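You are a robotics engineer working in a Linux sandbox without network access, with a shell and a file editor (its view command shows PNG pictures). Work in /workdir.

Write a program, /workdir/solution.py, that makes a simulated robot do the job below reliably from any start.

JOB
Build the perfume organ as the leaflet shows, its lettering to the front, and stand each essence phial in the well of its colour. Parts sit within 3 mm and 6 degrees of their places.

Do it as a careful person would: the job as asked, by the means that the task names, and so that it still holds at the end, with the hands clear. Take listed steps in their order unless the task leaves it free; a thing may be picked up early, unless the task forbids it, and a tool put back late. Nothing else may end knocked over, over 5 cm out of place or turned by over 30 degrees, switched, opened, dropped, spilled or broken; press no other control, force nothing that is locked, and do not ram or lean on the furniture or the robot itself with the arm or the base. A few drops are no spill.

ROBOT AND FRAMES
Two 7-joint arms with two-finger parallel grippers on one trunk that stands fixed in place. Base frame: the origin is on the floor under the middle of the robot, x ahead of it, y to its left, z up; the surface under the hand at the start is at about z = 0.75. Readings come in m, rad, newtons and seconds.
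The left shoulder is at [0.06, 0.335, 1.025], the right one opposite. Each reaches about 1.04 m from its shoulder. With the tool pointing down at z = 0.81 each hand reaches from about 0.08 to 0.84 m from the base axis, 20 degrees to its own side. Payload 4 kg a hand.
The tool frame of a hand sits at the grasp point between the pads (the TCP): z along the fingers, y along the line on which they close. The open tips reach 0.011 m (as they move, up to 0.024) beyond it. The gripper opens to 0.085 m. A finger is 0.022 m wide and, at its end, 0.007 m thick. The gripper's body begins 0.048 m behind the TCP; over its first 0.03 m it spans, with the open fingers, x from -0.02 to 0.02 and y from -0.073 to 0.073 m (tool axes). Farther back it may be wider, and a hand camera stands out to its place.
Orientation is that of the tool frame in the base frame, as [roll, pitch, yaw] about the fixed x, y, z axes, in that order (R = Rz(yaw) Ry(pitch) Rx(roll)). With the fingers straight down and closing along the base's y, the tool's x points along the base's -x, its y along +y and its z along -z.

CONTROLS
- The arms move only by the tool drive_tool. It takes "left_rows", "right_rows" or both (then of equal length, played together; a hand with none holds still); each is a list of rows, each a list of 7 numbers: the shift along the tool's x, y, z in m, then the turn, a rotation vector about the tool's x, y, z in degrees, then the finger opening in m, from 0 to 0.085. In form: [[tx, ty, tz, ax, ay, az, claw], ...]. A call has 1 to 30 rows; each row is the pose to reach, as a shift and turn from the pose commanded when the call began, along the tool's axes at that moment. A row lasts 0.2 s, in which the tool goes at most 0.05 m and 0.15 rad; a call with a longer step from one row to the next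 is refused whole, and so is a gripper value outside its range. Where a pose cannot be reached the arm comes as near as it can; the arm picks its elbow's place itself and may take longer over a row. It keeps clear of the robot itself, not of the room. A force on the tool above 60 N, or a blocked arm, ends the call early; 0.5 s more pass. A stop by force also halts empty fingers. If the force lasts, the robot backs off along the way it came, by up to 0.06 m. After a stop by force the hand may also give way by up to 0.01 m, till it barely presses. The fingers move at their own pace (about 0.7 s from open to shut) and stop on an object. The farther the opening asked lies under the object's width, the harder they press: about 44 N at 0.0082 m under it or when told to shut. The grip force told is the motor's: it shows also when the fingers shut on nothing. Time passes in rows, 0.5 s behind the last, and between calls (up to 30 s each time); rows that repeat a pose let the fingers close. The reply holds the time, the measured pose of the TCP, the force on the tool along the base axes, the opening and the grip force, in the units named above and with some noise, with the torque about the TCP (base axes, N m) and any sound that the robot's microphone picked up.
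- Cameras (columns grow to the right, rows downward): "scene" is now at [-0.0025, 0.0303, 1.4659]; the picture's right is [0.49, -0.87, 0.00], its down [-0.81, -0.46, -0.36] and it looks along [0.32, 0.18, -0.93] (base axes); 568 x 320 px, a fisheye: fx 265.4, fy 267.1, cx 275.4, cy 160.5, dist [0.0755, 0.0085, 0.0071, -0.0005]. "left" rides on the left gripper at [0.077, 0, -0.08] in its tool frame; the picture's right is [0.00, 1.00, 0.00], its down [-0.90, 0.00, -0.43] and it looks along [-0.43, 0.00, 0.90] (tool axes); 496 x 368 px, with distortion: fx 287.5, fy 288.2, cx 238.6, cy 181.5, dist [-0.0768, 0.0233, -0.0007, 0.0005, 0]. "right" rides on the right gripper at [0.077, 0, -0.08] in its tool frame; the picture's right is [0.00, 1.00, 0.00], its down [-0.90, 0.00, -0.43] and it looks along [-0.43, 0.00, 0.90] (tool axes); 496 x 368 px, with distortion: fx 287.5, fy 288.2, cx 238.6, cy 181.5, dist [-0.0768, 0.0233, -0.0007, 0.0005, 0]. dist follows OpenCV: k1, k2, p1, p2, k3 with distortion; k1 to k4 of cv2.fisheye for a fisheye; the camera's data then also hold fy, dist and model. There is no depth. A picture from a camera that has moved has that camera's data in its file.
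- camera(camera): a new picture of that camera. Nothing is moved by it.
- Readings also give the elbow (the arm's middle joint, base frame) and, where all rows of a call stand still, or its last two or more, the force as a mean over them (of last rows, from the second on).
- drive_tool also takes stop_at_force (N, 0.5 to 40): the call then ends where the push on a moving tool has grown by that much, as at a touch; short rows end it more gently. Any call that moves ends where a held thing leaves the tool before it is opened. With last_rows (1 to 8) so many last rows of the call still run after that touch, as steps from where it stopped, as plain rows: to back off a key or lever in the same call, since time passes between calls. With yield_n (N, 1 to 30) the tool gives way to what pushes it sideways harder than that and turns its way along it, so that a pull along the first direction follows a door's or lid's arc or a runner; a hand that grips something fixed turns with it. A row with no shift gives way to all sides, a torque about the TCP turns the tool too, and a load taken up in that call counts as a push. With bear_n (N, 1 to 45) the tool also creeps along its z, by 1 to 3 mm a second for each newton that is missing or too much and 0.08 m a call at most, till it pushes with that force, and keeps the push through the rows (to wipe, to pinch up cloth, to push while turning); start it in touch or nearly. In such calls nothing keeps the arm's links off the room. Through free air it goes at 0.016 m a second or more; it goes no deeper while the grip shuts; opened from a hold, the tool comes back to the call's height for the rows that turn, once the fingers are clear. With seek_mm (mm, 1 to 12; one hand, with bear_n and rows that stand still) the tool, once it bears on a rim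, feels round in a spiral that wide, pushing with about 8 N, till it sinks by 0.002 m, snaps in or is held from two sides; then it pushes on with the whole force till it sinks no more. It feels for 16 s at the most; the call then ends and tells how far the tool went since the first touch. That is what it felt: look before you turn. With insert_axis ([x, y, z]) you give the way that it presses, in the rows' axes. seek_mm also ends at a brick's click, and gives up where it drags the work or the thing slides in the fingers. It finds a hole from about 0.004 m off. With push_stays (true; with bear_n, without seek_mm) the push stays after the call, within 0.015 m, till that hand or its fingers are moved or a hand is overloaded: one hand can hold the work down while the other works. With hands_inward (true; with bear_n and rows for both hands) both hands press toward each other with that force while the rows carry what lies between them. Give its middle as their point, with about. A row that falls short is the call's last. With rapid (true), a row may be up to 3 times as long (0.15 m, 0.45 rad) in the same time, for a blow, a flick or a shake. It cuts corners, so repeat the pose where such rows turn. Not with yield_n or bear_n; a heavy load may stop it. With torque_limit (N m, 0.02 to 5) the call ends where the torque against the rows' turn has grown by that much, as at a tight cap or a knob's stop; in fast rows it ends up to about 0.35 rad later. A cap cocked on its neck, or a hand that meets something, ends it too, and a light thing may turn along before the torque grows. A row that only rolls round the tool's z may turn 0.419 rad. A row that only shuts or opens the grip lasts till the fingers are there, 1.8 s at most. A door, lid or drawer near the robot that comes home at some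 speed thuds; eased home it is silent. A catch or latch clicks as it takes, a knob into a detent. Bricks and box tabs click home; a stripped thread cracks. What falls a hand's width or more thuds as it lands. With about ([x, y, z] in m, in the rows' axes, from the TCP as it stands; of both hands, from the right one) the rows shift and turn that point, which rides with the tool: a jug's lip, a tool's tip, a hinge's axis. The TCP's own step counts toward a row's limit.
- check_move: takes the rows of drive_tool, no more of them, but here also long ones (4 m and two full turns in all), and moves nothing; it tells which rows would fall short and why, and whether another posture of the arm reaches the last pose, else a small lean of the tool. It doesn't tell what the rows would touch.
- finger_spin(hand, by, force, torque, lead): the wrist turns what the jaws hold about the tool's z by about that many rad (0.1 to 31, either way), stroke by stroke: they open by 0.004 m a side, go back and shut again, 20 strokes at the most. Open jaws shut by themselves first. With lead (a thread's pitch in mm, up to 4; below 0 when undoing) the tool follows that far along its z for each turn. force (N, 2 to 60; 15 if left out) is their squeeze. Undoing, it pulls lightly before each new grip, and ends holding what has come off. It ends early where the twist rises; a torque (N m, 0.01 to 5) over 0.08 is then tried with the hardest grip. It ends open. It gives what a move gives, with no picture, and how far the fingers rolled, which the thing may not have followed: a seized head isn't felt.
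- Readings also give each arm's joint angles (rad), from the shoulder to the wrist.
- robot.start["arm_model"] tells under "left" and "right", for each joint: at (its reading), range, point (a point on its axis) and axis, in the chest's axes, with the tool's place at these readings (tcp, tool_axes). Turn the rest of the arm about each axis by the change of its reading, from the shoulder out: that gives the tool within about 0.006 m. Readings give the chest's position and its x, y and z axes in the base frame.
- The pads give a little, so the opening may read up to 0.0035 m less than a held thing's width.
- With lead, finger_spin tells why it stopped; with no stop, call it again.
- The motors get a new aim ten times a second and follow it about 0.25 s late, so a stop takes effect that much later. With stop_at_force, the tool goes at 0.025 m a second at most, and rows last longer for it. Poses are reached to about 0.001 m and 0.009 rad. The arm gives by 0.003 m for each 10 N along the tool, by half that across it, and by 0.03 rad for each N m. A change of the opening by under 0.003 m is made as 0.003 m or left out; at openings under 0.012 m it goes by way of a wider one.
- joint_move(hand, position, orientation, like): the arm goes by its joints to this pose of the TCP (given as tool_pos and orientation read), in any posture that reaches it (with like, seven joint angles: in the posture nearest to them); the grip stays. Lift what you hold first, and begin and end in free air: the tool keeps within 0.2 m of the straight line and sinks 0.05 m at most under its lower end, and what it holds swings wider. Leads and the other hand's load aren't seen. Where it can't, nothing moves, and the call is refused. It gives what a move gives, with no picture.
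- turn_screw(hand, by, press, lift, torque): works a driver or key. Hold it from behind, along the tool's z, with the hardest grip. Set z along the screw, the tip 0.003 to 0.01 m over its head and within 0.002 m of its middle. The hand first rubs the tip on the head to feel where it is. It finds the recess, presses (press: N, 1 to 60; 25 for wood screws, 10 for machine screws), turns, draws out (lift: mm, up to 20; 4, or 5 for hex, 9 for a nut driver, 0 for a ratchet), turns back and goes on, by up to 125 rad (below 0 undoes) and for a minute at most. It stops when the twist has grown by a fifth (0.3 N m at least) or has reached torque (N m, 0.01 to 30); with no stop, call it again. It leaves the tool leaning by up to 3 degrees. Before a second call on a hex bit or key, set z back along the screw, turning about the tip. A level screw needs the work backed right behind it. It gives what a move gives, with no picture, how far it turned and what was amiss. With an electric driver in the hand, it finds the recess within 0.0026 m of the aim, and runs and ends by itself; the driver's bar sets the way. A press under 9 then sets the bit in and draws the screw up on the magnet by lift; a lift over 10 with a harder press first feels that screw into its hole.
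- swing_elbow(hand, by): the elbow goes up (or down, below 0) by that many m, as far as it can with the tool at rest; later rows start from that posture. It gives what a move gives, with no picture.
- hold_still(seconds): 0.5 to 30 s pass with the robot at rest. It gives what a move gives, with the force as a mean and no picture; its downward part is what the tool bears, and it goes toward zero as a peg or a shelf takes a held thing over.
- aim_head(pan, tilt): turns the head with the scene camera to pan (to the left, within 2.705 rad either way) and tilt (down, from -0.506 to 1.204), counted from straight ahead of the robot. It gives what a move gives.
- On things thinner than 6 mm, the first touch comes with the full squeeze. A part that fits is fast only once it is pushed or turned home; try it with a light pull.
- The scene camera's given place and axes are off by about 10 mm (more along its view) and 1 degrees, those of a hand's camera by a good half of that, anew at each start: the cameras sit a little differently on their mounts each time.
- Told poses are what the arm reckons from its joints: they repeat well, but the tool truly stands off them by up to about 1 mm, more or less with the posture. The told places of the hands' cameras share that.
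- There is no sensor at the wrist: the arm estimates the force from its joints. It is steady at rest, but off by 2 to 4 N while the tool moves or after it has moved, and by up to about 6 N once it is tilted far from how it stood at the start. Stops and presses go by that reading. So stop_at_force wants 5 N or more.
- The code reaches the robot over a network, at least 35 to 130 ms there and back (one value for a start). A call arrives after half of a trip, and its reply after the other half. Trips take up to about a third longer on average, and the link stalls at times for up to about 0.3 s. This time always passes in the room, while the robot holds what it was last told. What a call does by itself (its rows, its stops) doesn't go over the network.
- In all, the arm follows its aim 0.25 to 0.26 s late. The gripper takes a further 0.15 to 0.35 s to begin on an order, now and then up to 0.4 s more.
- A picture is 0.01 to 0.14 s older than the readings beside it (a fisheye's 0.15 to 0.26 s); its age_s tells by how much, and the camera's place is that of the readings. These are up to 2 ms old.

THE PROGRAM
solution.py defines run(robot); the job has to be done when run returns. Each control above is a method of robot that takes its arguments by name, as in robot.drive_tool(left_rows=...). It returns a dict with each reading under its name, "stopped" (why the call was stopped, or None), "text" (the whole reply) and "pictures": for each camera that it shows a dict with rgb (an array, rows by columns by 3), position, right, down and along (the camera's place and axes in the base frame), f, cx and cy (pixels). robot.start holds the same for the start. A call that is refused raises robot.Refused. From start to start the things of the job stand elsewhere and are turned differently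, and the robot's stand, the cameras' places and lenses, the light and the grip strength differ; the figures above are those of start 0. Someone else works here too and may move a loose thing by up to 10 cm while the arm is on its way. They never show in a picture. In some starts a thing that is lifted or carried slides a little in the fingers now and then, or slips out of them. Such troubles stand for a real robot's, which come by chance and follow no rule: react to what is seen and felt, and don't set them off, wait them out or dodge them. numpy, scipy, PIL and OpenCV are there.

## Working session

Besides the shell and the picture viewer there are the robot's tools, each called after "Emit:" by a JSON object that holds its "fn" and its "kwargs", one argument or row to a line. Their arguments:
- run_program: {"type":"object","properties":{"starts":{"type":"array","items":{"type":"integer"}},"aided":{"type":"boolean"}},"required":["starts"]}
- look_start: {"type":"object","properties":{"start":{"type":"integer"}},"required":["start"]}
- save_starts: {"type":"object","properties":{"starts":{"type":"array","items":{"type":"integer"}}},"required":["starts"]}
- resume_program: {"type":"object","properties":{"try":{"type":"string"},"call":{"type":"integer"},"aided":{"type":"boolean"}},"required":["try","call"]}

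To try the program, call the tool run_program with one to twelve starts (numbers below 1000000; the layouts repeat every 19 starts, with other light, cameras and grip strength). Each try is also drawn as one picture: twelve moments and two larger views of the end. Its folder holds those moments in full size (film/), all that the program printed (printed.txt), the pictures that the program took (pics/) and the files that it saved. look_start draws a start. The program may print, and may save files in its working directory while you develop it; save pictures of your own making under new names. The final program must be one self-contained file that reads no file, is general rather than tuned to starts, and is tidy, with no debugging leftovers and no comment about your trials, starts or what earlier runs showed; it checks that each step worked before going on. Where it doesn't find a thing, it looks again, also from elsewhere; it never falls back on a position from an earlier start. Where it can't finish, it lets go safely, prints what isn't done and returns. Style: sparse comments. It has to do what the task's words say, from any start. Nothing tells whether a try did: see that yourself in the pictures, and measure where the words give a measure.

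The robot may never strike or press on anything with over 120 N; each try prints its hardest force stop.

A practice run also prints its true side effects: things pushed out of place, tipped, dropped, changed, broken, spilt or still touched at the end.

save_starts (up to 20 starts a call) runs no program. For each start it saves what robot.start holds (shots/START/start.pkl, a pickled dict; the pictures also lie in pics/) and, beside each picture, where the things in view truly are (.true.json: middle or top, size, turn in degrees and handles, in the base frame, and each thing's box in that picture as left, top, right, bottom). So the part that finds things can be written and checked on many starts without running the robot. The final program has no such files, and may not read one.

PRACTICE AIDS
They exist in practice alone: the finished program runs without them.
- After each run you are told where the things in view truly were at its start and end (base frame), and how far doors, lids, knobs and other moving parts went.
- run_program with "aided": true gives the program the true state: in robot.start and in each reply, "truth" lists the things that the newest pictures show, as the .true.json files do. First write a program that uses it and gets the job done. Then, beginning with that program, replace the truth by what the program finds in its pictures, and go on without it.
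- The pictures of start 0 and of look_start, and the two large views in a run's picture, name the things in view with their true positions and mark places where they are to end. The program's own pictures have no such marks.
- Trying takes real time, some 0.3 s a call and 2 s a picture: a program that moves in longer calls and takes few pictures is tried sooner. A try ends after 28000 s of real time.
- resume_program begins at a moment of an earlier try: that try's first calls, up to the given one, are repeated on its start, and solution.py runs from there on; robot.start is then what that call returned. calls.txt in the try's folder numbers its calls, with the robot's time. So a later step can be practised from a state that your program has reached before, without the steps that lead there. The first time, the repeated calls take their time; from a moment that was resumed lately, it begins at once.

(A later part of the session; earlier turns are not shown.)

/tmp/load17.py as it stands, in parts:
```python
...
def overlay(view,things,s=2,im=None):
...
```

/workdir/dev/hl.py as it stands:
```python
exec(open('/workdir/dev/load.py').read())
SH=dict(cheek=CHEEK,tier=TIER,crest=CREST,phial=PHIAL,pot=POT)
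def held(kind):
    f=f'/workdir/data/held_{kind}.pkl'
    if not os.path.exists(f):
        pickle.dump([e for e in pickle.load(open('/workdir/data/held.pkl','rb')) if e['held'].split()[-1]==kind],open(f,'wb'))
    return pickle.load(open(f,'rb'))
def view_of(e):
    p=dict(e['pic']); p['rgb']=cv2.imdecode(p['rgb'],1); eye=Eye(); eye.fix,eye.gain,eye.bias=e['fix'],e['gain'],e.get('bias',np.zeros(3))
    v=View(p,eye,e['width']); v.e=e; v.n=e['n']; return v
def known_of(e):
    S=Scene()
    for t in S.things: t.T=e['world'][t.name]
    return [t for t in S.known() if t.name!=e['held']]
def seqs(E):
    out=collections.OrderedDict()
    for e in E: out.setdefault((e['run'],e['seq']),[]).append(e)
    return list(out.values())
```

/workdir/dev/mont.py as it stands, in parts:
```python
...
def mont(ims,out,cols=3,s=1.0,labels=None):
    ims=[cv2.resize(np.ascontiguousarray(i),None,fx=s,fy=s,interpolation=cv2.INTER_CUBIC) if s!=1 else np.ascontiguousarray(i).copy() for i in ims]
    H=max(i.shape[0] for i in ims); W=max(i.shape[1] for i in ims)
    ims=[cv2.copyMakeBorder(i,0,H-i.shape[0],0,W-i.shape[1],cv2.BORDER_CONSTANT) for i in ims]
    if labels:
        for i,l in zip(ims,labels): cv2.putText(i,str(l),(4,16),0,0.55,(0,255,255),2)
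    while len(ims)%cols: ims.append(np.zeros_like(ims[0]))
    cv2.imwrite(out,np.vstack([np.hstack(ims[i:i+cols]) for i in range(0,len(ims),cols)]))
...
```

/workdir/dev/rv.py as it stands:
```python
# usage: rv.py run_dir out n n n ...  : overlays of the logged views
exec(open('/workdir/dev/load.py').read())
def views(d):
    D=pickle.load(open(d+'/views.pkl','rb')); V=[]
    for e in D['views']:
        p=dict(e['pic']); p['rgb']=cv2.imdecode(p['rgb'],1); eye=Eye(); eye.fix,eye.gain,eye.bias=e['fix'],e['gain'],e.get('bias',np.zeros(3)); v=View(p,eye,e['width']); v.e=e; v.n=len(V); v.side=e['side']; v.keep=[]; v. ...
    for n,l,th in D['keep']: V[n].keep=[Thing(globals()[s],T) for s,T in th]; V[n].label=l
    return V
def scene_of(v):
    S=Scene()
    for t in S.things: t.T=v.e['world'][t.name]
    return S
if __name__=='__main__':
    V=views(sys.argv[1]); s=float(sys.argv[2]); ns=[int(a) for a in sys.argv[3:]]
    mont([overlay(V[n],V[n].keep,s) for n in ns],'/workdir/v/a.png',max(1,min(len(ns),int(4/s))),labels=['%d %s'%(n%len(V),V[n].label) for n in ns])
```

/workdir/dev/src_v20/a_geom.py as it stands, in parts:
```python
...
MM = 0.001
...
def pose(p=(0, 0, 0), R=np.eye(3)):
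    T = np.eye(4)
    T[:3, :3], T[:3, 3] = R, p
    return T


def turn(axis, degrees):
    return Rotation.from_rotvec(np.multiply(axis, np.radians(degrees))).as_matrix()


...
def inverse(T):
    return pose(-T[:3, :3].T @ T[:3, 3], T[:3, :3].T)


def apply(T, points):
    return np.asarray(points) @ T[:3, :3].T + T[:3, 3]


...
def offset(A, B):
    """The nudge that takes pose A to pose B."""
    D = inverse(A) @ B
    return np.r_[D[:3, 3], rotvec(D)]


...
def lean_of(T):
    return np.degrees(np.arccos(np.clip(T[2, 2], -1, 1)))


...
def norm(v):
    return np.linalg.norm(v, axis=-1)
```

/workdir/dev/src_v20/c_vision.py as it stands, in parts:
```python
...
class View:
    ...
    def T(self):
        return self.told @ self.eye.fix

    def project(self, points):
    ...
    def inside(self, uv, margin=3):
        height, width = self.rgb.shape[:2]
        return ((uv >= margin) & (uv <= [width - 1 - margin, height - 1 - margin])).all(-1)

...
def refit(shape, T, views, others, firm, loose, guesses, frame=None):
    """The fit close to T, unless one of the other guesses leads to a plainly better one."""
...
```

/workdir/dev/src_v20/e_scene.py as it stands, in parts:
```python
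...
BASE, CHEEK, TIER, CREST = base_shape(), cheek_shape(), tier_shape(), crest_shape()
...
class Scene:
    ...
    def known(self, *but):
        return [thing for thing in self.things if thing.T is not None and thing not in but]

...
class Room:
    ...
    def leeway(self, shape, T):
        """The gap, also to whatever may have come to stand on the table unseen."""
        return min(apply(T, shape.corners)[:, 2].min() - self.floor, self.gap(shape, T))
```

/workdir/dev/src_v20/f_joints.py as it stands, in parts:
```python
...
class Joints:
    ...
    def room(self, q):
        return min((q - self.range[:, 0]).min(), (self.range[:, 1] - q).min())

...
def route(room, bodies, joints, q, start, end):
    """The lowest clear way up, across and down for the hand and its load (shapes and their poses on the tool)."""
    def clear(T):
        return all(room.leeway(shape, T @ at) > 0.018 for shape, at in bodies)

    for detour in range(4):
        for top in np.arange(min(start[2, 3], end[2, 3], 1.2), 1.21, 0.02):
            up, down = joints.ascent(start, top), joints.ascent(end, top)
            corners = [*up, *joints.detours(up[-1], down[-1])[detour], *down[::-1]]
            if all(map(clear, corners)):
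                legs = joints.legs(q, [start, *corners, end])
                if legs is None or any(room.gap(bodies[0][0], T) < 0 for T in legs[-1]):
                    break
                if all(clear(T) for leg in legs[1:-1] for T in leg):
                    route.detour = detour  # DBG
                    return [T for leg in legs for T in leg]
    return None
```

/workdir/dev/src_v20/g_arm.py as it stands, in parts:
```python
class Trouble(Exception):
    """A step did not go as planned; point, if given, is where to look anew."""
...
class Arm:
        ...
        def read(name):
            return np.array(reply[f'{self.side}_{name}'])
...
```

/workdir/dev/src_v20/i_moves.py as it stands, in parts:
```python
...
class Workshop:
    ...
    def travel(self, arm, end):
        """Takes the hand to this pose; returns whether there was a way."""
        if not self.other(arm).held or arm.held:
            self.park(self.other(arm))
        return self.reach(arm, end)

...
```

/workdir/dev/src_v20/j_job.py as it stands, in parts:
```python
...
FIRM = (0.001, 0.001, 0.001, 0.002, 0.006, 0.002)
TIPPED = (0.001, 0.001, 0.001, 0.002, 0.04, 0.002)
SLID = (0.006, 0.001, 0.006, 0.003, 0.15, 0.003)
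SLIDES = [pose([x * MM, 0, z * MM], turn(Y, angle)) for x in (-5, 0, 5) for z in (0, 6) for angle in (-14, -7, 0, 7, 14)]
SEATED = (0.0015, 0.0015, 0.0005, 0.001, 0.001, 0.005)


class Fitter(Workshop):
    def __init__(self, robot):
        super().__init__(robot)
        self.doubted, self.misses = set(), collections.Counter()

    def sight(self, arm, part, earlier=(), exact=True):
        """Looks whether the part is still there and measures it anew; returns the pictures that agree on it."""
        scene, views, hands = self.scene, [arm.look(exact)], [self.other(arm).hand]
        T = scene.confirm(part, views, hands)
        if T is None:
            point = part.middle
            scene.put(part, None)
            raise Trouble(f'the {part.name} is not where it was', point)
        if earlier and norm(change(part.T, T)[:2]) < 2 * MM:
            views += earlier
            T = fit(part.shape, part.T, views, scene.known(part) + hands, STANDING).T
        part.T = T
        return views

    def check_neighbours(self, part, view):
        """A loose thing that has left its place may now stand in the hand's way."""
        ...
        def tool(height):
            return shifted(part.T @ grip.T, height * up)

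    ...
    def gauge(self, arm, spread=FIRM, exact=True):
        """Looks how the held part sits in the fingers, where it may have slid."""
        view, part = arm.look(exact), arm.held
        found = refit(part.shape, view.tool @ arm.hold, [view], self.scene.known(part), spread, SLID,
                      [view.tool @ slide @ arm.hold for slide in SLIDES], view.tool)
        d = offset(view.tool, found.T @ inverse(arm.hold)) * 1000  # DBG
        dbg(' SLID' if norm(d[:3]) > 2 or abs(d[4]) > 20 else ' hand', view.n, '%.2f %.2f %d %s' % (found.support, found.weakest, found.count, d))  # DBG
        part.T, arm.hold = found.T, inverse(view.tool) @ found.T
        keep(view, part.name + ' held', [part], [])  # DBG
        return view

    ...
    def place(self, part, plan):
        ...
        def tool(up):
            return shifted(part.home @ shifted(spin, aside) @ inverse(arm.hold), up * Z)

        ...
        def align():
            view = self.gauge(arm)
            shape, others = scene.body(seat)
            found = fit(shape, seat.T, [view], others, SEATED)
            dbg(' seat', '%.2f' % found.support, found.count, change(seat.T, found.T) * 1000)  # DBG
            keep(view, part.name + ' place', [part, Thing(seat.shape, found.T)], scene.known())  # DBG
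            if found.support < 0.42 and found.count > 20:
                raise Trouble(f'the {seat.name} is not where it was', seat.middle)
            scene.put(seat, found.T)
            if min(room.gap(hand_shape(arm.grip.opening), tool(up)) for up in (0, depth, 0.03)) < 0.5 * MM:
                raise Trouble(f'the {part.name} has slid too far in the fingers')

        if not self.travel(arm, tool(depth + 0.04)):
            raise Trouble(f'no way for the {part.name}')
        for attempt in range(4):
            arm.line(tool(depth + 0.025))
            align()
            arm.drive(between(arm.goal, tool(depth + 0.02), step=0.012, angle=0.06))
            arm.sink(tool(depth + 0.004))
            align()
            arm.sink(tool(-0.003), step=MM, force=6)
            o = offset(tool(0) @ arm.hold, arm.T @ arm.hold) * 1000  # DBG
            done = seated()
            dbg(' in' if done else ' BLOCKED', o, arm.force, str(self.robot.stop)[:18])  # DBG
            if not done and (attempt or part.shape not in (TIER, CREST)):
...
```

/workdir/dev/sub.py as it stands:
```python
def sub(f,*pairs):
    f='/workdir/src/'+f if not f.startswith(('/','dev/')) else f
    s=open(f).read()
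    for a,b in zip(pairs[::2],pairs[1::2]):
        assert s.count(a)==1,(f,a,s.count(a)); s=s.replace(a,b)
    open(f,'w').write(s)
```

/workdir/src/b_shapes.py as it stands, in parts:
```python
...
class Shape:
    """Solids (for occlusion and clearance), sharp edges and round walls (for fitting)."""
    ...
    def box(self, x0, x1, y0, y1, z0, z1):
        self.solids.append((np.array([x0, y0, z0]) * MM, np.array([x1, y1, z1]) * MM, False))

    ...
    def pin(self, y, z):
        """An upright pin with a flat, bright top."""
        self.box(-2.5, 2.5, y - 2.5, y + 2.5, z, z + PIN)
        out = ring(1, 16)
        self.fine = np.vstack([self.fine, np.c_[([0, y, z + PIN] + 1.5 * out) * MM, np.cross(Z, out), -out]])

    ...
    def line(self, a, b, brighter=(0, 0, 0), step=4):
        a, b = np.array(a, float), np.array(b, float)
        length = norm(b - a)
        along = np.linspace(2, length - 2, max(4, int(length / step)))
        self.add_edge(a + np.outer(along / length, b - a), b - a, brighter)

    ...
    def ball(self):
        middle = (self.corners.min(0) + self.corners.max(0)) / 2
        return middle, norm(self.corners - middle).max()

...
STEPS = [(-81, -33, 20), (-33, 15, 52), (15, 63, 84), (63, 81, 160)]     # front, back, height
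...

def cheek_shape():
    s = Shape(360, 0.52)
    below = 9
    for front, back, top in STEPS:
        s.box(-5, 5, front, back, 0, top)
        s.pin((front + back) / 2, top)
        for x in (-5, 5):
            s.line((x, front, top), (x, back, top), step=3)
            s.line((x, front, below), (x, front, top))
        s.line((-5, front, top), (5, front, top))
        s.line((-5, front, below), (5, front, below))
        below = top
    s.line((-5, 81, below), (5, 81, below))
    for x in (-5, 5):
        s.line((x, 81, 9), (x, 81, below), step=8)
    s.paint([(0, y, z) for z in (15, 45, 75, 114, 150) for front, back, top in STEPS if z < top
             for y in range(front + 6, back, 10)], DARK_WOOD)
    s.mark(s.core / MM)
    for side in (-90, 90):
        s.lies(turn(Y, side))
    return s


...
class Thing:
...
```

```bash
cd /workdir && cat > dev/t_h8.py <<'EOF'
exec(open('/workdir/dev/hl.py').read())
def stairs(conc):
    s=Shape(360,0.52); below=0
    for front,back,top in STEPS:
        s.box(-5,5,front,back,0,top); s.pin((front+back)/2,top)
        s.line((-5,front,top),(5,front,top),step=1)
        if conc and below: s.line((-5,front,below),(5,front,below),step=4)
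        below=top
    return s
SL2=[pose([x*MM,0,z*MM],turn(Y,a)) for x in (-5,0,5) for z in range(0,31,6) for a in (-14,-7,0,7,14)]
np.set_printoptions(precision=1)
kind=sys.argv[1]; sh=stairs(int(sys.argv[2])) if kind=='cheek' else SH[kind]; sup=[]; D=[]
for s in seqs(held(kind)):
    h0=hold=s[0]['grip']
    if kind=='cheek' and h0[0,1]>-0.5: continue
    pf=None
    for i,e in enumerate(s):
        v=view_of(e); kn=known_of(e); T=v.tool@hold
        f=refit(sh,T,[v],kn,FIRM if i%3<2 else TIPPED,SLID,[v.tool@g@hold for g in SL2],v.tool)
        hold=inverse(v.tool)@f.T; sup.append(f.support)
        d=lambda T:(offset(v.tool,T@inverse(h0))*1000)[[0,2,4]]
        do=offset(e['found'],f.T)*1000
        if i==1 and norm(d(f.T)[:2])<2: D.append(offset(v.tool@h0,f.T)*1000)
        if (norm(do[:3])>2.5 or f.support<0.55) and (pf is None or norm(do[:3]-pf)>3): print(e['run'],e['n'],i,'%.2f %.2f %d'%(f.support,f.weakest,f.count),d(f.T),'run',d(e['found'])); pf=do[:3]
print(kind,np.percentile(sup,[0,1,2,5,10,25,50])*100,np.mean(D,0),np.std(D,0))
EOF
(python3 dev/t_h8.py cheek 0 > v/c.txt &  python3 dev/t_h8.py cheek 1 > v/t.txt; wait); cat v/c.txt v/t.txt | cut -c1-150
```

```text
035_start75 49 0 0.25 0.21 49 [ 0.3  0.2 -0.4] run [-0.3  0.1 -1.4]
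036_start75 94 1 0.92 0.96 64 [-0.  -0.4 16.1] run [-0.8  0.2 -1.3]
038_start106 33 2 0.71 0.60 45 [  0.8  -0.7 -31.5] run [ 0.2 -0.6  8.4]
039_start111 38 0 1.00 1.00 52 [ 4.2 20.2 -5.3] run [-0.4  0.2  0. ]
039_start111 40 2 1.00 1.00 52 [  4.3  20.1 -12.2] run [ 1.3  0.9 12.5]
039_start111 41 3 0.81 0.58 52 [  4.2  18.4 -10.2] run [ 1.5  0.6 64.9]
039_start111 47 9 0.87 0.89 52 [ 4.1 17.  -3.6] run [4.7 6.8 7.3]
039_start111 48 10 0.96 0.85 52 [ 3.8 17.4 -8.3] run [  6.2   9.5 -48.6]
039_start111 49 11 0.69 0.43 57 [  3.7  16.6 -43.8] run [  6.7  12.  -86.2]
039_start111 52 14 0.98 0.98 57 [  3.9  16.2 -50.7] run [  4.5  13.8 114.6]
039_start111 53 15 0.72 0.60 59 [  3.5  16.6 -54.2] run [  4.5  13.1 143.8]
039_start111 54 16 0.77 0.57 63 [  4.4  15.6 -89.8] run [  5.8  11.7 146.2]
039_start114 40 2 0.90 0.96 45 [-0.2  0.6  3.1] run [ 3.5 -7.7 29.2]
039_start114 47 9 0.97 0.99 43 [ 0.1 -1.7  3. ] run [ 4.  -9.8 62.4]
039_start114 65 0 0.82 0.85 42 [  9.9  22.9 -49. ] run [-1.9 -0.5 -1.8]
039_start117 39 0 0.48 0.73 50 [ 0.4  0.5 -1.2] run [ 0.4  0.2 -2.5]
cheek [14.4 57.1 65.3 71.  75.  84.1 93. ] [ 0.1 -0.2  0.5 -0.2 -0.3  0.4] [0.2 0.4 0.5 3.5 0.3 0.5]
035_start75 49 0 0.26 0.24 57 [ 0.4 -0.2  0.7] run [-0.3  0.1 -1.4]
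036_start75 94 1 0.90 0.89 72 [-0.  -0.4 18.7] run [-0.8  0.2 -1.3]
037_start59 37 6 0.93 0.97 55 [ -2.2  -1.7 100.8] run [-2.1 -1.3 73. ]
039_start111 38 0 0.96 0.91 63 [ 4.1 20.2  2.3] run [-0.4  0.2  0. ]
039_start111 40 2 0.94 0.84 63 [ 4.2 20.2 -1.6] run [ 1.3  0.9 12.5]
039_start111 41 3 0.82 0.58 63 [ 4.1 18.6 -0.3] run [ 1.5  0.6 64.9]
039_start111 47 9 0.98 0.89 63 [ 3.8 17.1 21. ] run [4.7 6.8 7.3]
039_start111 48 10 0.94 0.88 63 [  4.1  17.  -24.2] run [  6.2   9.5 -48.6]
039_start111 49 11 0.72 0.52 68 [  3.9  16.3 -47.7] run [  6.7  12.  -86.2]
039_start111 52 14 0.92 0.86 68 [  4.   16.1 -49. ] run [  4.5  13.8 114.6]
039_start111 53 15 0.71 0.48 71 [  3.5  16.6 -55.8] run [  4.5  13.1 143.8]
039_start114 40 2 0.87 0.91 53 [ 0.1 -0.6 -6.2] run [ 3.5 -7.7 29.2]
039_start114 47 9 0.97 0.99 51 [-0.  -1.4  7.9] run [ 4.  -9.8 62.4]
039_start114 65 0 0.85 0.89 51 [  9.8  22.9 -48.1] run [-1.9 -0.5 -1.8]
039_start117 39 0 0.54 0.73 60 [ 0.4  0.1 -2.6] run [ 0.4  0.2 -2.5]
cheek [23.5 54.6 62.6 70.2 74.  82.3 89.9] [ 0.1 -0.3  0.5 -2.  -0.3  0.5] [0.2 0.4 0.5 3.6 0.3 0.5]
```

```bash
cd /workdir && python3 - <<'EOF'
exec(open('/workdir/dev/t_h8.py').read().split("SL2=")[0])
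ST=stairs(1); ims=[]; L=[]
for e in held('cheek'):
    if (e['run'],e['n']) in [('035_start75',49),('039_start117',39),('038_start106',33),('036_start75',94)]:
        v=view_of(e); ims.append(overlay(v,[Thing(ST,e['found'])],2)); L.append('%s %d'%(e['run'],e['n']))
mont(ims,'/workdir/v/a.png',2,labels=L)
EOF
```

```text
(no output)
```

View /workdir/v/a.png

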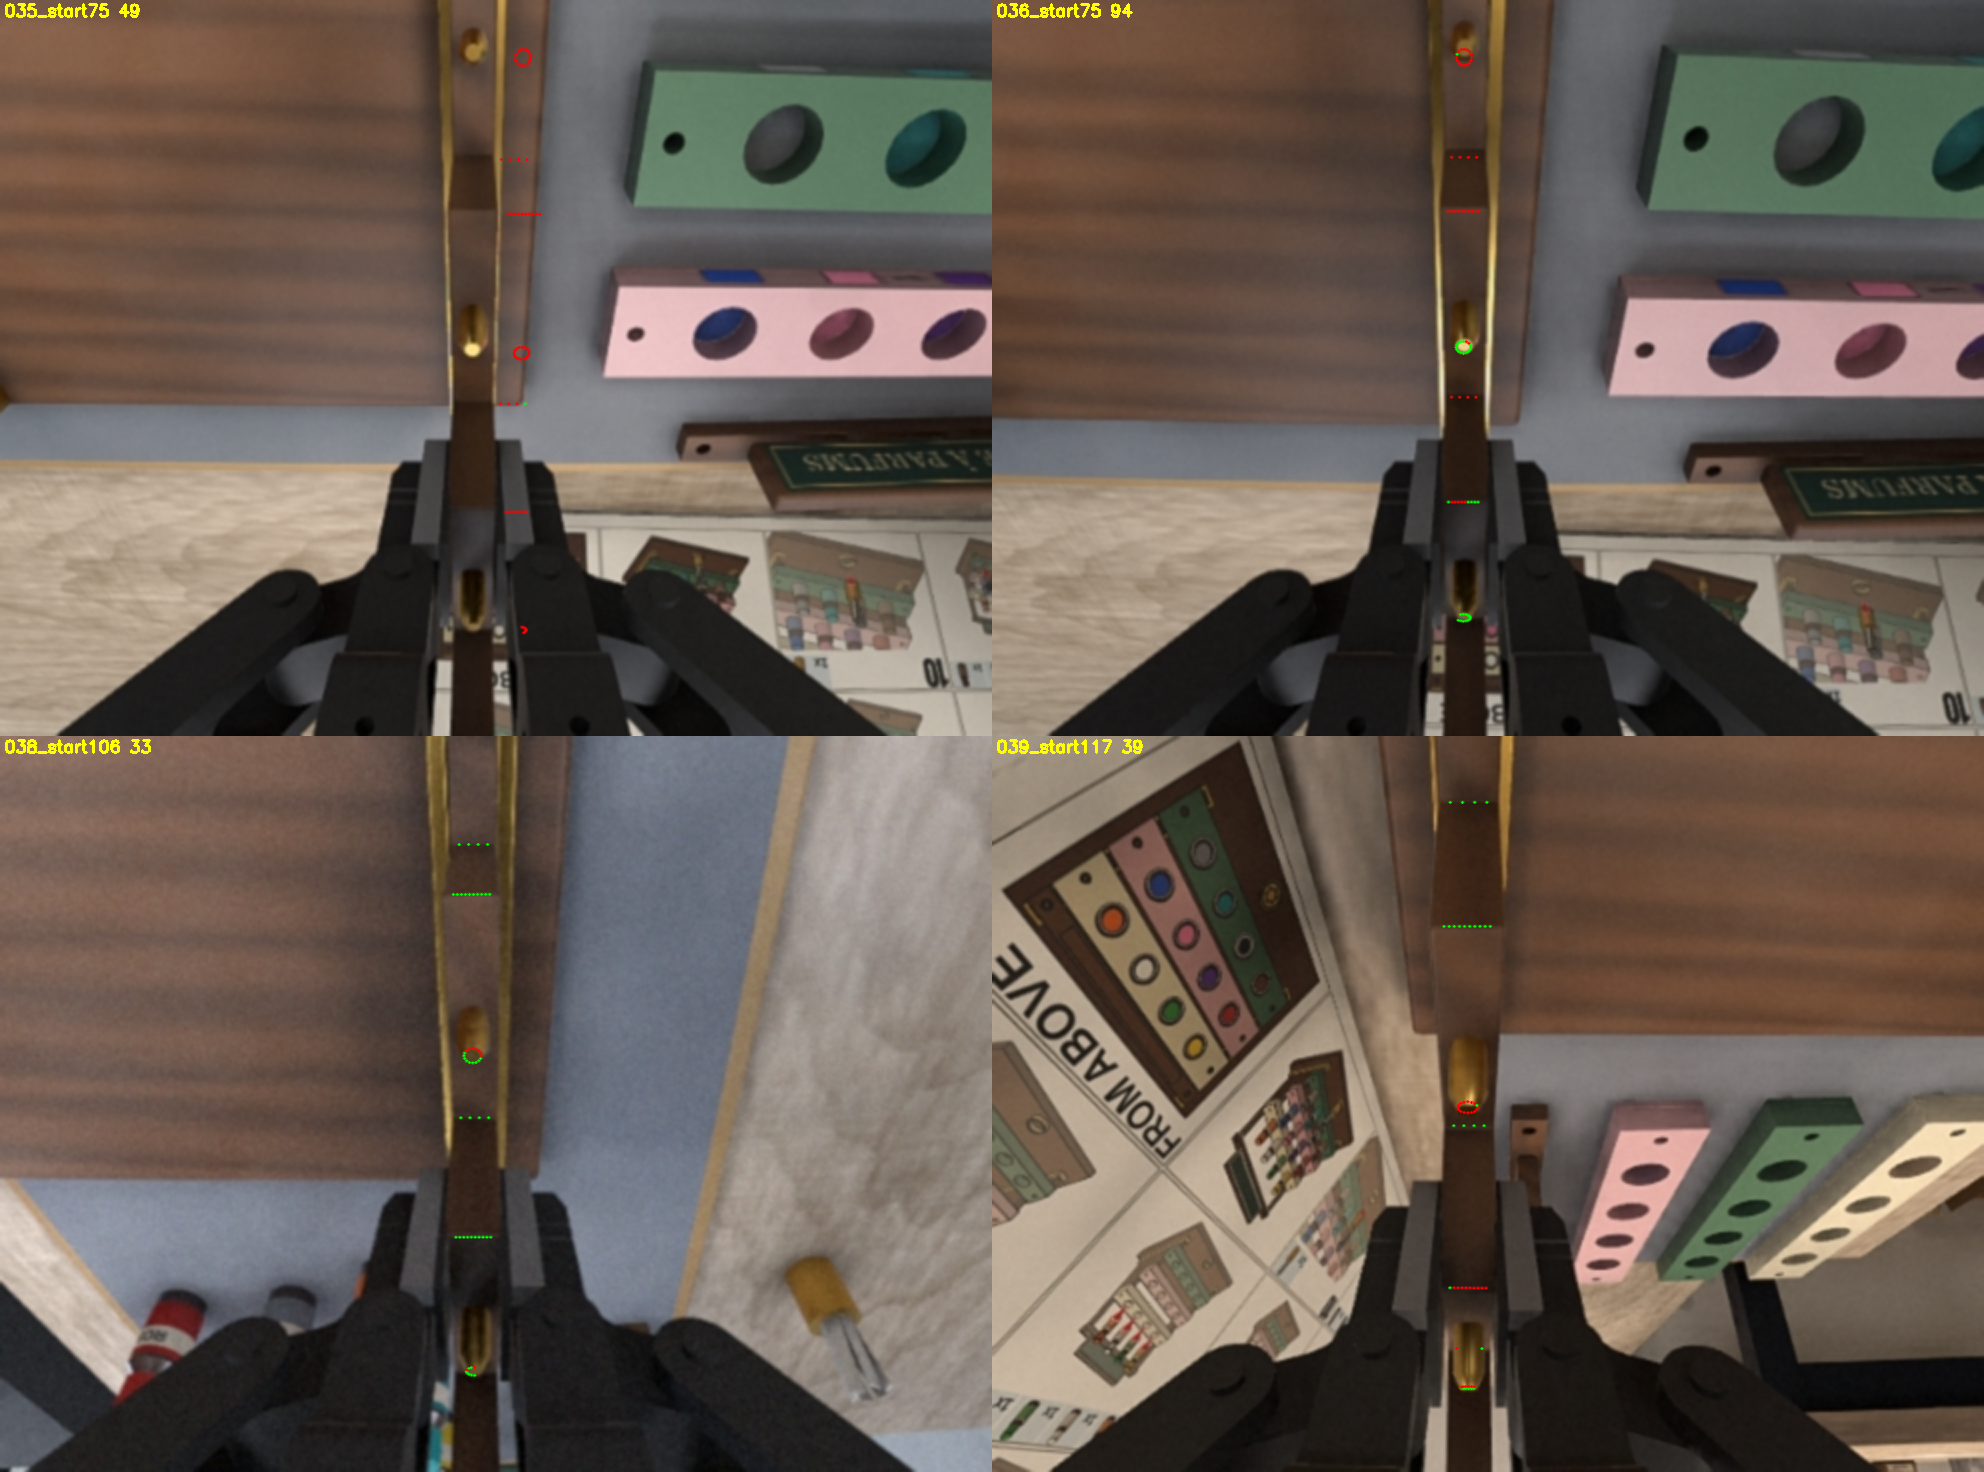

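```bash
cd /workdir && python3 - <<'EOF'
exec(open('/workdir/dev/hl.py').read())
for e in held('cheek'):
    if e['run']=='035_start75':
        print(e['n'],e['side'],e['width'],offset(np.eye(4),e['fix'])*1000, (e['grip'][1]*[1,1,1,1000]))
EOF
grep -n "" runs/035_start75/log.txt | sed -n '/hand 49/,+3p;' | cut -c1-150;  grep -n -B14 "hand 49" runs/035_start75/log.txt | cut -c1-150
```

```text
49 right 0.01 [ -7.53  -3.19 -10.13  -8.28   9.68  -0.83] [-1.  0.  0. -0.]
50 right 0.01 [ -7.53  -3.19 -10.13  -8.28   9.68  -0.83] [-1.   -0.   -0.    2.22]
```

```bash
cd /workdir && python3 - <<'EOF'
exec(open('/workdir/dev/hl.py').read())
seen_=set()
for e in held('cheek'):
    k=(e['run'],e['side'])
    if 'start75' in e['run'] and k not in seen_:
        seen_.add(k); print(e['run'],e['n'],e['side'],e['width'],offset(np.eye(4),e['fix'])*1000, (e['grip'][1]*[1,1,1,1000]))
EOF
ls runs/035_start75; head -c 600 runs/035_start75/printed.txt; grep -n "^cal" runs/03[567]_start75/log.txt | cut -c1-170
```

```text
035_start75 49 right 0.01 [ -7.53  -3.19 -10.13  -8.28   9.68  -0.83] [-1.  0.  0. -0.]
036_start75 31 right 0.01 [  0.03  -2.26 -14.19  -7.1    8.48  -2.22] [-1.  0.  0. -0.]
036_start75 70 left 0.01 [ 1.76  5.36 -8.3  -0.69 -7.54 -0.97] [-1.  0.  0. -0.]
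037_start75 31 right 0.01 [  0.04  -2.32 -14.23  -7.14   8.45  -2.39] [-1.  0.  0. -0.]
calls.txt
film
film.png
log.txt
pics
printed.txt
solution.py
views.pkl
the base is not where it was
the left cheek is not where it was
the fingers meet something at the left cheek
the right cheek is not where it was
the right cheek is not where it was
the fingers meet something at the left cheek
the left cheek is not where it was
the left cheek is not where it was
the left cheek is not where it was
the base is not where it was
the strip pot is not where it was
the base is not where it was
the strip pot is not where it was
the strip pot is not where it was
the base is not where it was
the base is not where it was
Not in place: left cheek, right cheek, green tier, runs/035_start75/log.txt:23:cal left 12 [ 1.8  5.3 -8.4 -1.3 -7.7  0.1] [355.4  49.2 758.3] -89.34079009849543
runs/035_start75/log.txt:24:cal right 7 [ -7.5  -3.2 -10.1  -8.3   9.7  -0.8] [347.5  50.3 753.6] -89.18009497613218
runs/036_start75/log.txt:24:cal left 12 [ 1.8  5.4 -8.3 -0.7 -7.5 -1. ] [355.7  49.  758.1] -89.26088606414521
runs/036_start75/log.txt:25:cal right 12 [  0.   -2.3 -14.2  -7.1   8.5  -2.2] [354.5  49.5 757.5] -89.13441188548535
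runs/037_start75/log.txt:24:cal left 12 [ 1.9  5.3 -8.1 -0.8 -8.1 -0.5] [355.6  49.  757.9] -89.29483896036496
runs/037_start75/log.txt:25:cal right 12 [  0.   -2.3 -14.2  -7.1   8.4  -2.4] [354.5  49.5 757.6] -89.11886818758761
```

```bash
cd /workdir && (python3 dev/t_h8.py phial > v/c.txt &  (python3 dev/t_h8.py tier; python3 dev/t_h8.py crest; python3 dev/t_h8.py pot) > v/t.txt; wait); cat v/c.txt v/t.txt | cut -c1-150; grep -B8 -A14 "SLID 59" runs/039_start119/log.txt | cut -c1-150
```

```text
023_start57 87 0 0.54 0.39 85 [ 0.2 -0.8  6.9] run [ 0.5 -1.3  6.9]
023_start60 133 0 0.47 0.39 44 [-0.3  1.4 -5.3] run [-0.6  2.2 -5.3]
023_start60 134 1 0.75 0.68 59 [-3.6  4.7 46.2] run [ -1.7   4.4 -21.9]
039_start110 85 0 0.53 0.46 94 [ 0.3  1.1 -6.9] run [ 0.3  1.1 -6.9]
phial [46.8 63.6 65.6 69.8 72.7 84.1 90. ] [-0.  -0.   0.1 -0.2  0.6  0. ] [0.3 0.2 0.5 0.6 3.4 0. ]
036_start73 151 0 1.00 1.00 115 [ -2.1  -4.  162.2] run [ 0.3 -1.9  3.3]
039_start112 59 0 0.21 0.20 129 [ 0.7 -1.4  1.6] run [ 0.7 -1.4  1.6]
tier [18.5 20.8 22.  92.7 97.1 98.7 99.9] [-0.1 -0.   0.   0.  -0.3 -0.1] [0.2 0.1 0.1 0.3 1.3 2.1]
035_start72 64 3 0.81 0.79 84 [  1.1   0.3 -42.9] run [  1.5  -2.6 -76.3]
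038_start102 76 1 0.93 0.90 78 [-1.2  1.4 33.4] run [ 0.1 -0.6 -0.5]
039_start113 75 9 0.98 0.98 54 [-1.1  0.4 -0.6] run [  0.8  -2.  -46.6]
crest [59.  61.1 65.7 70.3 74.  81.  90. ] [-0.  -0.   0.2  0.5 -1.1  0.1] [0.3 0.1 0.7 0.7 5.4 1.3]
021_start27 202 1 0.85 0.66 28 [-0.1 -0.1 -2. ] run [ -1.6  -3.5 124.8]
025_start62 301 0 0.79 0.76 27 [-0.1  0.1 -1.1] run [ -0.9  15.9 -37.4]
025_start62 367 0 1.00 1.00 26 [ -8.1  22.9 -48.3] run [ -4.    4.8 140.6]
034_start62 253 0 0.95 0.92 31 [ -3.3   5.  -74.2] run [-0.1 -0.3  0.6]
034_start62 258 0 0.86 0.75 35 [ 5.6 18.  -4.5] run [-0.5 -0.4  0.4]
034_start62 259 1 1.00 1.00 35 [   5.8   45.1 -128.6] run [-0.3 -0.9  1.3]
034_start62 266 8 0.05 0.02 57 [   2.9   44.6 -170.9] run [-1.2 -0.4 -0.7]
034_start62 277 0 0.99 0.99 33 [-6.3 25.4  1.5] run [-0.1  0.3 -0.3]
034_start62 281 4 1.00 1.00 37 [  -8.3   44.1 -231.4] run [  9.   -8.2 142.7]
034_start62 282 5 0.39 0.29 37 [ -10.8   43.4 -277.2] run [  11.6   -5.5 -196.9]
035_start72 142 1 0.86 0.68 28 [ 0.1  0.2 -1. ] run [ 2.8 -2.4  6.2]
035_start72 147 0 0.82 0.78 42 [  11.1   14.5 -127.6] run [-0.3 -0.4 -0.1]
035_start72 148 1 0.76 0.78 49 [  14.9    7.9 -106.1] run [-0.4 -0.4 -0.2]
035_start72 149 2 0.85 0.79 48 [  13.3    8.4 -194.8] run [-0.8 -0.6 -0.5]
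035_start72 151 4 0.97 0.96 33 [   7.4   18.1 -162.3] run [-1.3 -0.9 -0.8]
035_start72 153 6 0.93 0.94 33 [  11.7   38.1 -304.5] run [-2.3 -1.5 -1.3]
035_start72 154 7 0.96 0.93 28 [  10.    41.3 -500.7] run [-2.7 -1.8 -1.5]
035_start75 316 0 0.22 0.21 28 [ 0.2 -0.   0.1] run [-0.1  0.  -0.2]
035_start75 346 0 0.13 0.02 30 [-0.8 -0.7 -0.3] run [0.5 0.3 0.5]
035_start75 347 1 0.26 0.24 39 [-1.  -0.2 -0.3] run [0.7 0.5 0.6]
035_start75 399 0 0.15 0.13 28 [-0.2 -0.1 -0.3] run [-0.6  0.2 -1.2]
035_start75 400 1 0.21 0.17 41 [-0.4 -0.3 -0.6] run [-1.   0.  -1.3]
035_start75 423 0 0.23 0.01 32 [-0.8 -0.6 -0.2] run [-0.2 -0.3 -0.2]
035_start75 453 0 0.68 0.54 21 [  -4.5    0.9 -276.5] run [-0.4 -0.3 -0.6]
035_start75 454 1 0.74 0.78 33 [ -12.    17.  -480.1] run [-0.4 -0.4 -0.6]
pot [ 4.8 13.2 15.1 23.8 76.5 85.3 90.3] [ 0.2  0.  -0.  -0.2 -2.2 -0. ] [0.3 0.7 0.4 0.9 1.2 0. ]
 in [ 0.3 -0.1  0.   4.6 -1.1  0.1] [-0.5  0.5  1.6] stopped in row 18 
  confirm pink tier [55] 1.00 0.99 217 hue 0.1 [-0.2 -0.3  0.1 -1.3 -0.1 -0.3]
cream tier left 1.2 call 147
  confirm cream tier [56] 1.00 1.00 217 hue 0.1 [-0.5  0.   0.9 -0.8 -0.2  0.4]
  confirm cream tier [57] 1.00 1.00 185 hue 0.1 [ 0.2  0.2  0.  -1.1 -0.3 -0.3]
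  confirm cream tier [58] 1.00 1.00 133 hue 0.1 [-0.4 -0.1 -0.1 -0.8 -0.2 -0.1]
 grip 43.9 [-0.3 -0.1  1.5]
   refit | 0.22 0.18 117 [1.5 0.6 0.5 0.  0.2 0.5] | 0.99 0.98 121 [ -2.2  -0.1  -0.6  -0.1 277.7  -1.8]
 SLID 59 0.99 0.98 121 [   4.6    0.1    1.5   -0.1 -277.7    1.8]
 seat 0.95 328 [ 0.6 -0.7  0.2  1.3 -0.1 -0.1]
   refit | 0.36 0.34 121 [-0.1 -0.2  0.9 -0.   0.2  0.3] | 1.00 1.00 122 [ -1.1   0.    6.2  -0.1 124.8   0.3]
 SLID 60 1.00 1.00 122 [   3.8   -0.    -5.8    0.2 -124.8   -0.2]
 seat 0.98 269 [ 0.1  1.6 -0.2  0.4 -0.4  2.5]
 hand 61 1.00 1.00 122 [-0.1 -0.   0.  -0.   6.9  0.1]
 high 0.6 [-0.6 -0.2  0.  -3.2 -3.7  0.8]
 in [-0.9 -0.2  0.2 -3.5  3.7 -0.6] [ 0.1 -0.3  1.6] stopped in row 17 
  confirm cream tier [62] 1.00 1.00 217 hue 0.1 [ 0.2  0.4  0.2 -2.1 -0.   1.5]
crest left 2.0 call 167
  confirm crest [63] 0.94 0.93 188 hue 6.0 [-0.6  0.1  0.5  0.4  1.2 -1. ]
  confirm crest [64] 0.97 0.97 177 hue 6.0 [-0.1  0.3 -1.4  0.9 -0.9  1.5]
   refit | 0.72 0.72 138 [-0.3  0.4 -0.3  3.2  0.1 -1.7] | 0.91 0.91 130 [-0.5  1.   6.3 36.3 11.4 -2.3]
  confirm crest [65] 0.72 0.72 138 hue 6.0 [ 0.4  0.3 -0.3  0.1 -3.2 -1.7]
 grip 11.9 [ 0.1 -1.4  0.5]
```

```bash
cd /workdir && grep -B3 -A8 "hand 76" runs/038_start102/log.txt | cut -c1-150; grep -h -B1 -E "^ (hand|SLID) " runs/03[89]*/log.txt >/dev/null; for r in runs/03[89]*; do awk -v r=$(basename $r) '/^[a-z]+.* call [0-9]+$/ {c=($1=="crest")} c && /BLOCKED|SLID|TROUBLE/ {print r, $0}' $r/log.txt; done | cut -c1-140
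```

```text
 hand 75 0.70 0.67 88 [ 0.1  0.1 -0.3  0.6  0.1 -1.2]
 seat 0.99 536 [ 0.4  0.   0.2 -0.2 -0.2  0.4]
   refit | 0.71 0.69 87 [-0.1 -0.1  0.3  0.4  0.6  1.2] | 0.85 0.85 86 [-0.3 -0.1  5.4 -0.7 57.6  1.4]
 hand 76 0.71 0.69 87 [-0.   0.1 -0.3  0.4 -0.6 -1.2]
 seat 0.99 509 [ 0.1 -0.2  0.2 -0.2 -0.2  0.5]
   refit | 0.68 0.55 63 [-0.9 -0.1  1.3  0.3 19.3  1.5] | 0.82 0.82 64 [-0.2 -0.1  3.8 -0.6 45.1  1.9]
 hand 77 0.68 0.55 63 [ -0.    0.1  -0.7   0.2 -19.3  -1.5]
 high 3.8 [-0.5  0.1  1.3  2.8 20.8  2.2]
 in [0.4 0.3 0.3 1.6 1.3 1. ] [-0.1 -0.3  5.6] None
  confirm crest [78] 0.85 0.85 157 hue 6.0 [ 0.4  0.3 -0.5 -0.1 -0.3 -1. ]
yellow phial left 3.7 call 217
  confirm yellow phial [79] 0.92 0.85 124 hue 1.2 [ 0.5  0.1  0.  -1.6  0.1 -0. ]
038_start104  SLID 75 1.00 1.00 81 [  2.   -0.1  -6.9   1.2 -33.   -0.4]
038_start105  BLOCKED [-0.1  0.4  2.1 -1.8 10.3  0.2] [0.2 0.3 1.9] stopped in row 19 
038_start108 TROUBLE 194 ('the crest slipped out of the fingers',) None
039_start113  SLID 68 0.94 0.94 52 [  0.8   0.1  -1.8  -0.2 -29.9  -1.3]
039_start113  BLOCKED [-0.3 -0.3  0.2 -3.2  1.8 -0.8] [-0.2 -0.5  4.1] None
039_start113  SLID 71 0.98 0.98 51 [  0.2   0.   -0.4  -0.3 -22.4  -0.6]
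039_start113  BLOCKED [-0.7 -0.   2.7  4.8 17.6 -0.3] [-0.2 -0.5  1. ] stopped in row 17 
039_start118 TROUBLE 220 ('the fingers meet something at the crest',) None
```

```bash
cd /workdir && python3 - <<'EOF'
exec(open('/workdir/dev/sub.py').read())
sub('b_shapes.py','''def cheek_shape():
    s = Shape(360, 0.52)
    below = 9
    for front, back, top in STEPS:
        s.box(-5, 5, front, back, 0, top)
        s.pin((front + back) / 2, top)
        for x in (-5, 5):
            s.line((x, front, top), (x, back, top), step=3)
            s.line((x, front, below), (x, front, top))
        s.line((-5, front, top), (5, front, top))
        s.line((-5, front, below), (5, front, below))
        below = top
    s.line((-5, 81, below), (5, 81, below))
    for x in (-5, 5):
''','''def cheek_shape(sides=(-5, 5)):
    s = Shape(360, 0.52)
    below = 9
    for front, back, top in STEPS:
        s.box(-5, 5, front, back, 0, top)
        s.pin((front + back) / 2, top)
        for x in sides:
            s.line((x, front, top), (x, back, top), step=3)
            s.line((x, front, below), (x, front, top))
        s.line((-5, front, top), (5, front, top), step=4 if sides else 1)
        s.line((-5, front, below), (5, front, below))
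        below = top
    s.line((-5, 81, below), (5, 81, below))
    for x in sides:
''')
sub('j_job.py','''SLIDES = [pose([x * MM, 0, z * MM], turn(Y, angle)) for x in (-5, 0, 5) for z in (0, 6) for angle in (-14, -7, 0, 7, 14)]
SEATED = (0.0015, 0.0015, 0.0005, 0.001, 0.001, 0.005)
''','''SEATED = (0.0015, 0.0015, 0.0005, 0.001, 0.001, 0.005)
STAIRS = cheek_shape(sides=())      # a held cheek's sides are lost against the channel behind it


def slides(shape):
    """Ways in which a part may have slid between the pads; a tall, flat one can go far and still be held."""
    depths = range(0, {CHEEK: 30, CREST: 18}.get(shape, 6) + 1, 6)
    return [pose([x * MM, 0, z * MM], turn(Y, angle)) for x in (-5, 0, 5) for z in depths for angle in (-14, -7, 0, 7, 14)]
''','''        found = refit(part.shape, view.tool @ arm.hold, [view], self.scene.known(part), spread, SLID,
                      [view.tool @ slide @ arm.hold for slide in SLIDES], view.tool)
''','''        shape = STAIRS if part.shape is CHEEK and arm.hold[0, 1] < -0.5 else part.shape
        found = refit(shape, view.tool @ arm.hold, [view], self.scene.known(part), spread, SLID,
                      [view.tool @ slide @ arm.hold for slide in slides(part.shape)], view.tool)
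''','''        return view

    def hand_over''','''        return view, found

    def hand_over''','''            view = self.gauge(arm)
            shape, others''','''            view, held = self.gauge(arm)
            if held.support < 0.4 and held.count > 70 and not self.misses[part]:
                self.misses[part] += 1
                raise Trouble(f'the {part.name} sits askew in the fingers')
            shape, others''','''        if not self.travel(arm, tool(depth + 0.04)):''','''        if not self.travel(arm, tool(depth + 0.05)):''',
'''            arm.line(tool(depth + 0.025))
''','''            arm.line(tool(depth + 0.035))
''')
sub('f_joints.py','''        return all(room.leeway(shape, T @ at) > 0.018 for shape, at in bodies)''',
'''        return all(room.leeway(shape, T @ at) > margin for (shape, at), margin in zip(bodies, (0.018, 0.035)))''',
'''    """The lowest clear way up, across and down for the hand and its load (shapes and their poses on the tool)."""''',
'''    """The lowest clear way up, across and down for the hand and its load, which may sag (shapes, poses on the tool)."""''')
EOF
awk '/^cream tier right 2.5 call 157/{p=1} p{print; n++} n>75{exit}' runs/039_start118/log.txt | grep -v "confirm.*phial" | cut -c1-170
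```

```text
cream tier right 2.5 call 157
  confirm cream tier [56] 1.00 1.00 217 hue 0.1 [ 0.2 -0.5  0.5  1.1  0.  -1.6]
  confirm cream tier [57] 0.99 0.99 146 hue 0.2 [ 0.  -0.  -0.   0.7 -0.  -0. ]
  confirm cream tier [58] 1.00 1.00 135 hue 0.4 [ 0.  -0.   0.1  0.4  0.  -0.1]
 grip 44.1 [ 0.9  0.1 -0.1]
 hand 59 1.00 1.00 122 [ 0.1 -0.  -0.  -0.1 -0.7  0.3]
 seat 0.91 301 [ 0.3 -0.2 -0.1  0.3  0.2 -3.3]
 hand 60 1.00 1.00 122 [ 0.  -0.  -0.  -0.1 -0.2  0.1]
 seat 0.93 300 [-0.2 -0.3 -0.1  0.3  0.1 -0.6]
 hand 61 1.00 1.00 122 [ 0.  -0.  -0.  -0.   0.   0.1]
 high 0.6 [-0.5 -0.2  0.2 -1.1  3.2 -4.1]
 in [-0.6 -0.   0.2 -1.4  2.8 -2.3] [-0.2 -0.8  1. ] stopped in row 18 
  confirm cream tier [62] 1.00 1.00 217 hue 0.1 [-0.2  0.6  0.2  0.5 -0.1 -3.7]
TROUBLE 179 ('no grip for the crest',) None
   refit | 0.57 0.45 1282 [ 0.2  0.3  0.4 -2.3  0.6 -1. ] | 0.72 0.62 1321 [  0.2   1.6  -1.7 235.    1.5  -0.2]
  confirm crest [63, 64, 65, 66, 67, 68] 0.72 0.62 1321 hue 0.1 [ -2.1   0.3   0.9   2.4 235.    1.1]
TROUBLE 195 ('no grip for the crest',) None
   refit | 0.74 0.69 853 [-0.6  0.   0.4 -0.8 -2.1  3.5] | 0.74 0.70 852 [-0.6  0.   0.4 -0.9 -2.5  3.5]
  confirm base [69, 70, 71, 72, 73, 74] 0.74 0.69 853 hue 0.0 [-0.   0.6  0.4 -2.1  0.7  3.5]
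   refit | 0.71 0.67 1326 [ 0.1 -0.5  0.   2.1 -0.1 -0.3] | 0.85 0.89 1204 [  0.1   1.4  -1.4 179.9  -1.5   0.8]
  confirm crest [69, 70, 71, 72, 73, 74] 0.85 0.89 1204 hue 0.1 [ -1.5   0.1   1.2   3.1 179.9  -1.7]
crest left 2.2 right 1.3 call 212
  confirm crest [75] 0.99 1.00 150 hue 0.0 [ 0.1  0.4 -0.8 -0.  -0.  -0. ]
  confirm crest [76] 0.89 0.98 147 hue 0.0 [-0.2  0.4  0.1  0.3  2.3  0.1]
TROUBLE 220 ('the fingers meet something at the crest',) None
  confirm crest [77, 78, 79, 80, 81, 82] 0.83 0.90 1209 hue 0.0 [-0.  -0.9  0.6 -0.5  0.7  0.1]
crest left 8.7 right 1.1 call 234
  confirm crest [83] 0.96 0.98 184 hue 0.1 [ 0.   0.7 -0.6  0.  -1.4  1.5]
  confirm crest [84] 0.92 1.00 167 hue 0.0 [ 0.1 -0.1 -0.2  0.4  0.3 -0.5]
  confirm crest [85] 0.84 0.99 147 hue 0.0 [-0.1 -0.   0.3 -0.5  2.8 -3.1]
 grip 46.4 [1.  1.  1.7]
 hand 86 0.94 0.92 137 [  0.1  -0.3  -0.6 -14.6  -0.9  -0.3]
  confirm crest [87] 0.90 0.89 180 hue 6.0 [-0.8 -0.7 -0.2  0.5  0.3  3. ]
  confirm crest [88] 0.88 0.87 123 hue 6.0 [ 0.   0.5 -0.6  0.1 -0.1  0.4]
  confirm crest [89] 0.79 0.65 117 hue 6.0 [ 0.1  0.1 -0.3  2.4  1.5  3.1]
 grip 12.0 [0.1 0.2 1.1]
 hand 90 0.94 0.85 80 [ 0.1  0.1  0.3  0.3 -0.6 -0.3]
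 seat 0.96 562 [-0.2 -0.1 -0.4 -0.7 -0.8 -1.6]
 hand 91 0.96 0.93 80 [-0.   0.   0.1  0.4 -0.1 -0.3]
 seat 0.98 523 [-0.   0.  -0.1 -0.5 -0.8  0.1]
 hand 92 0.98 0.97 62 [-0.1 -0.  -0.   0.4  1.1 -0.1]
 high 0.5 [-0.8 -0.1 -0.2  1.5  6.3 -6.9]
 in [-0.5 -0.3 -0.2  1.8  7.4 -6.4] [ 0.6 -0.8  1.6] stopped in row 19 
  confirm crest [93] 0.93 0.85 145 hue 6.0 [ 0.  -0.1 -0.3 -0.6 -0.2 -6.8]
yellow phial right 2.3 call 275
    nb green phial 94 0.84 84
    nb white phial 94 0.87 72
    nb purple phial 94 0.95 86
    nb pink phial 94 0.82 122
    nb blue phial 94 0.87 86
    nb brown phial 94 0.81 67
    nb black phial 94 0.87 86
    nb teal phial 94 0.73 84
 grip 19.9 [ 1.9 -0.2  1.4]
 hand 97 0.90 0.80 98 [ 0.2 -0.1  0.1  0.1 -2.5 -0. ]
 seat 0.95 200 [ 0.5 -0.7 -0.   0.4  0.  -3.7]
 hand 98 0.91 0.71 98 [-0.1  0.   0.3  0.2 -2.  -0.1]
 seat 0.95 164 [0.1 0.  0.1 0.2 0.  0.2]
 in [ 0.5 -0.1 -0.7  1.8  0.1  6.1] [0.5 0.6 3.6] None
green phial right 2.1 call 297
    nb white phial 100 0.91 84
    nb red phial 100 0.89 86
    nb purple phial 100 0.87 84
    nb pink phial 100 0.77 102
    nb blue phial 100 0.91 46
    nb brown phial 100 0.75 62
    nb teal phial 100 0.76 62
    nb grey phial 100 0.76 84
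 grip 19.5 [ 2.4  0.5 -0.2]
```

```bash
cd /workdir && grep -n "crest" runs/039_start118/log.txt | head -5 | cut -c1-150; python3 - <<'EOF'
exec(open('/workdir/dev/rv.py').read().split("if __name__")[0])
V=views('/workdir/runs/039_start118'); ims=[]; L=[]
T=V[30].e['world']['crest']; print(T[:3,3],lean_of(T))
c=apply(T,CREST.ball[0])
best=[v for v in V[:30] if v.inside(v.project(c),60)]
for v in best[:2]+[V[56],V[64],V[76],V[85]]:
    ims.append(overlay(v,[Thing(CREST,V[max(v.n+1,30)].e['world']['crest'])],1.3)); L.append(str(v.n))
mont(ims,'/workdir/v/a.png',3,labels=L)
EOF
```

```text
23:  found crest 0.63 hue 0.2 lean 70 [547.9 180.  757.1]
24:  found crest 0.63 hue 0.2 lean 70 [547.9 180.  757.1]
102:TROUBLE 179 ('no grip for the crest',) None
104:  confirm crest [63, 64, 65, 66, 67, 68] 0.72 0.62 1321 hue 0.1 [ -2.1   0.3   0.9   2.4 235.    1.1]
105:TROUBLE 195 ('no grip for the crest',) None
[0.55 0.18 0.76] 70.00146921480024
```

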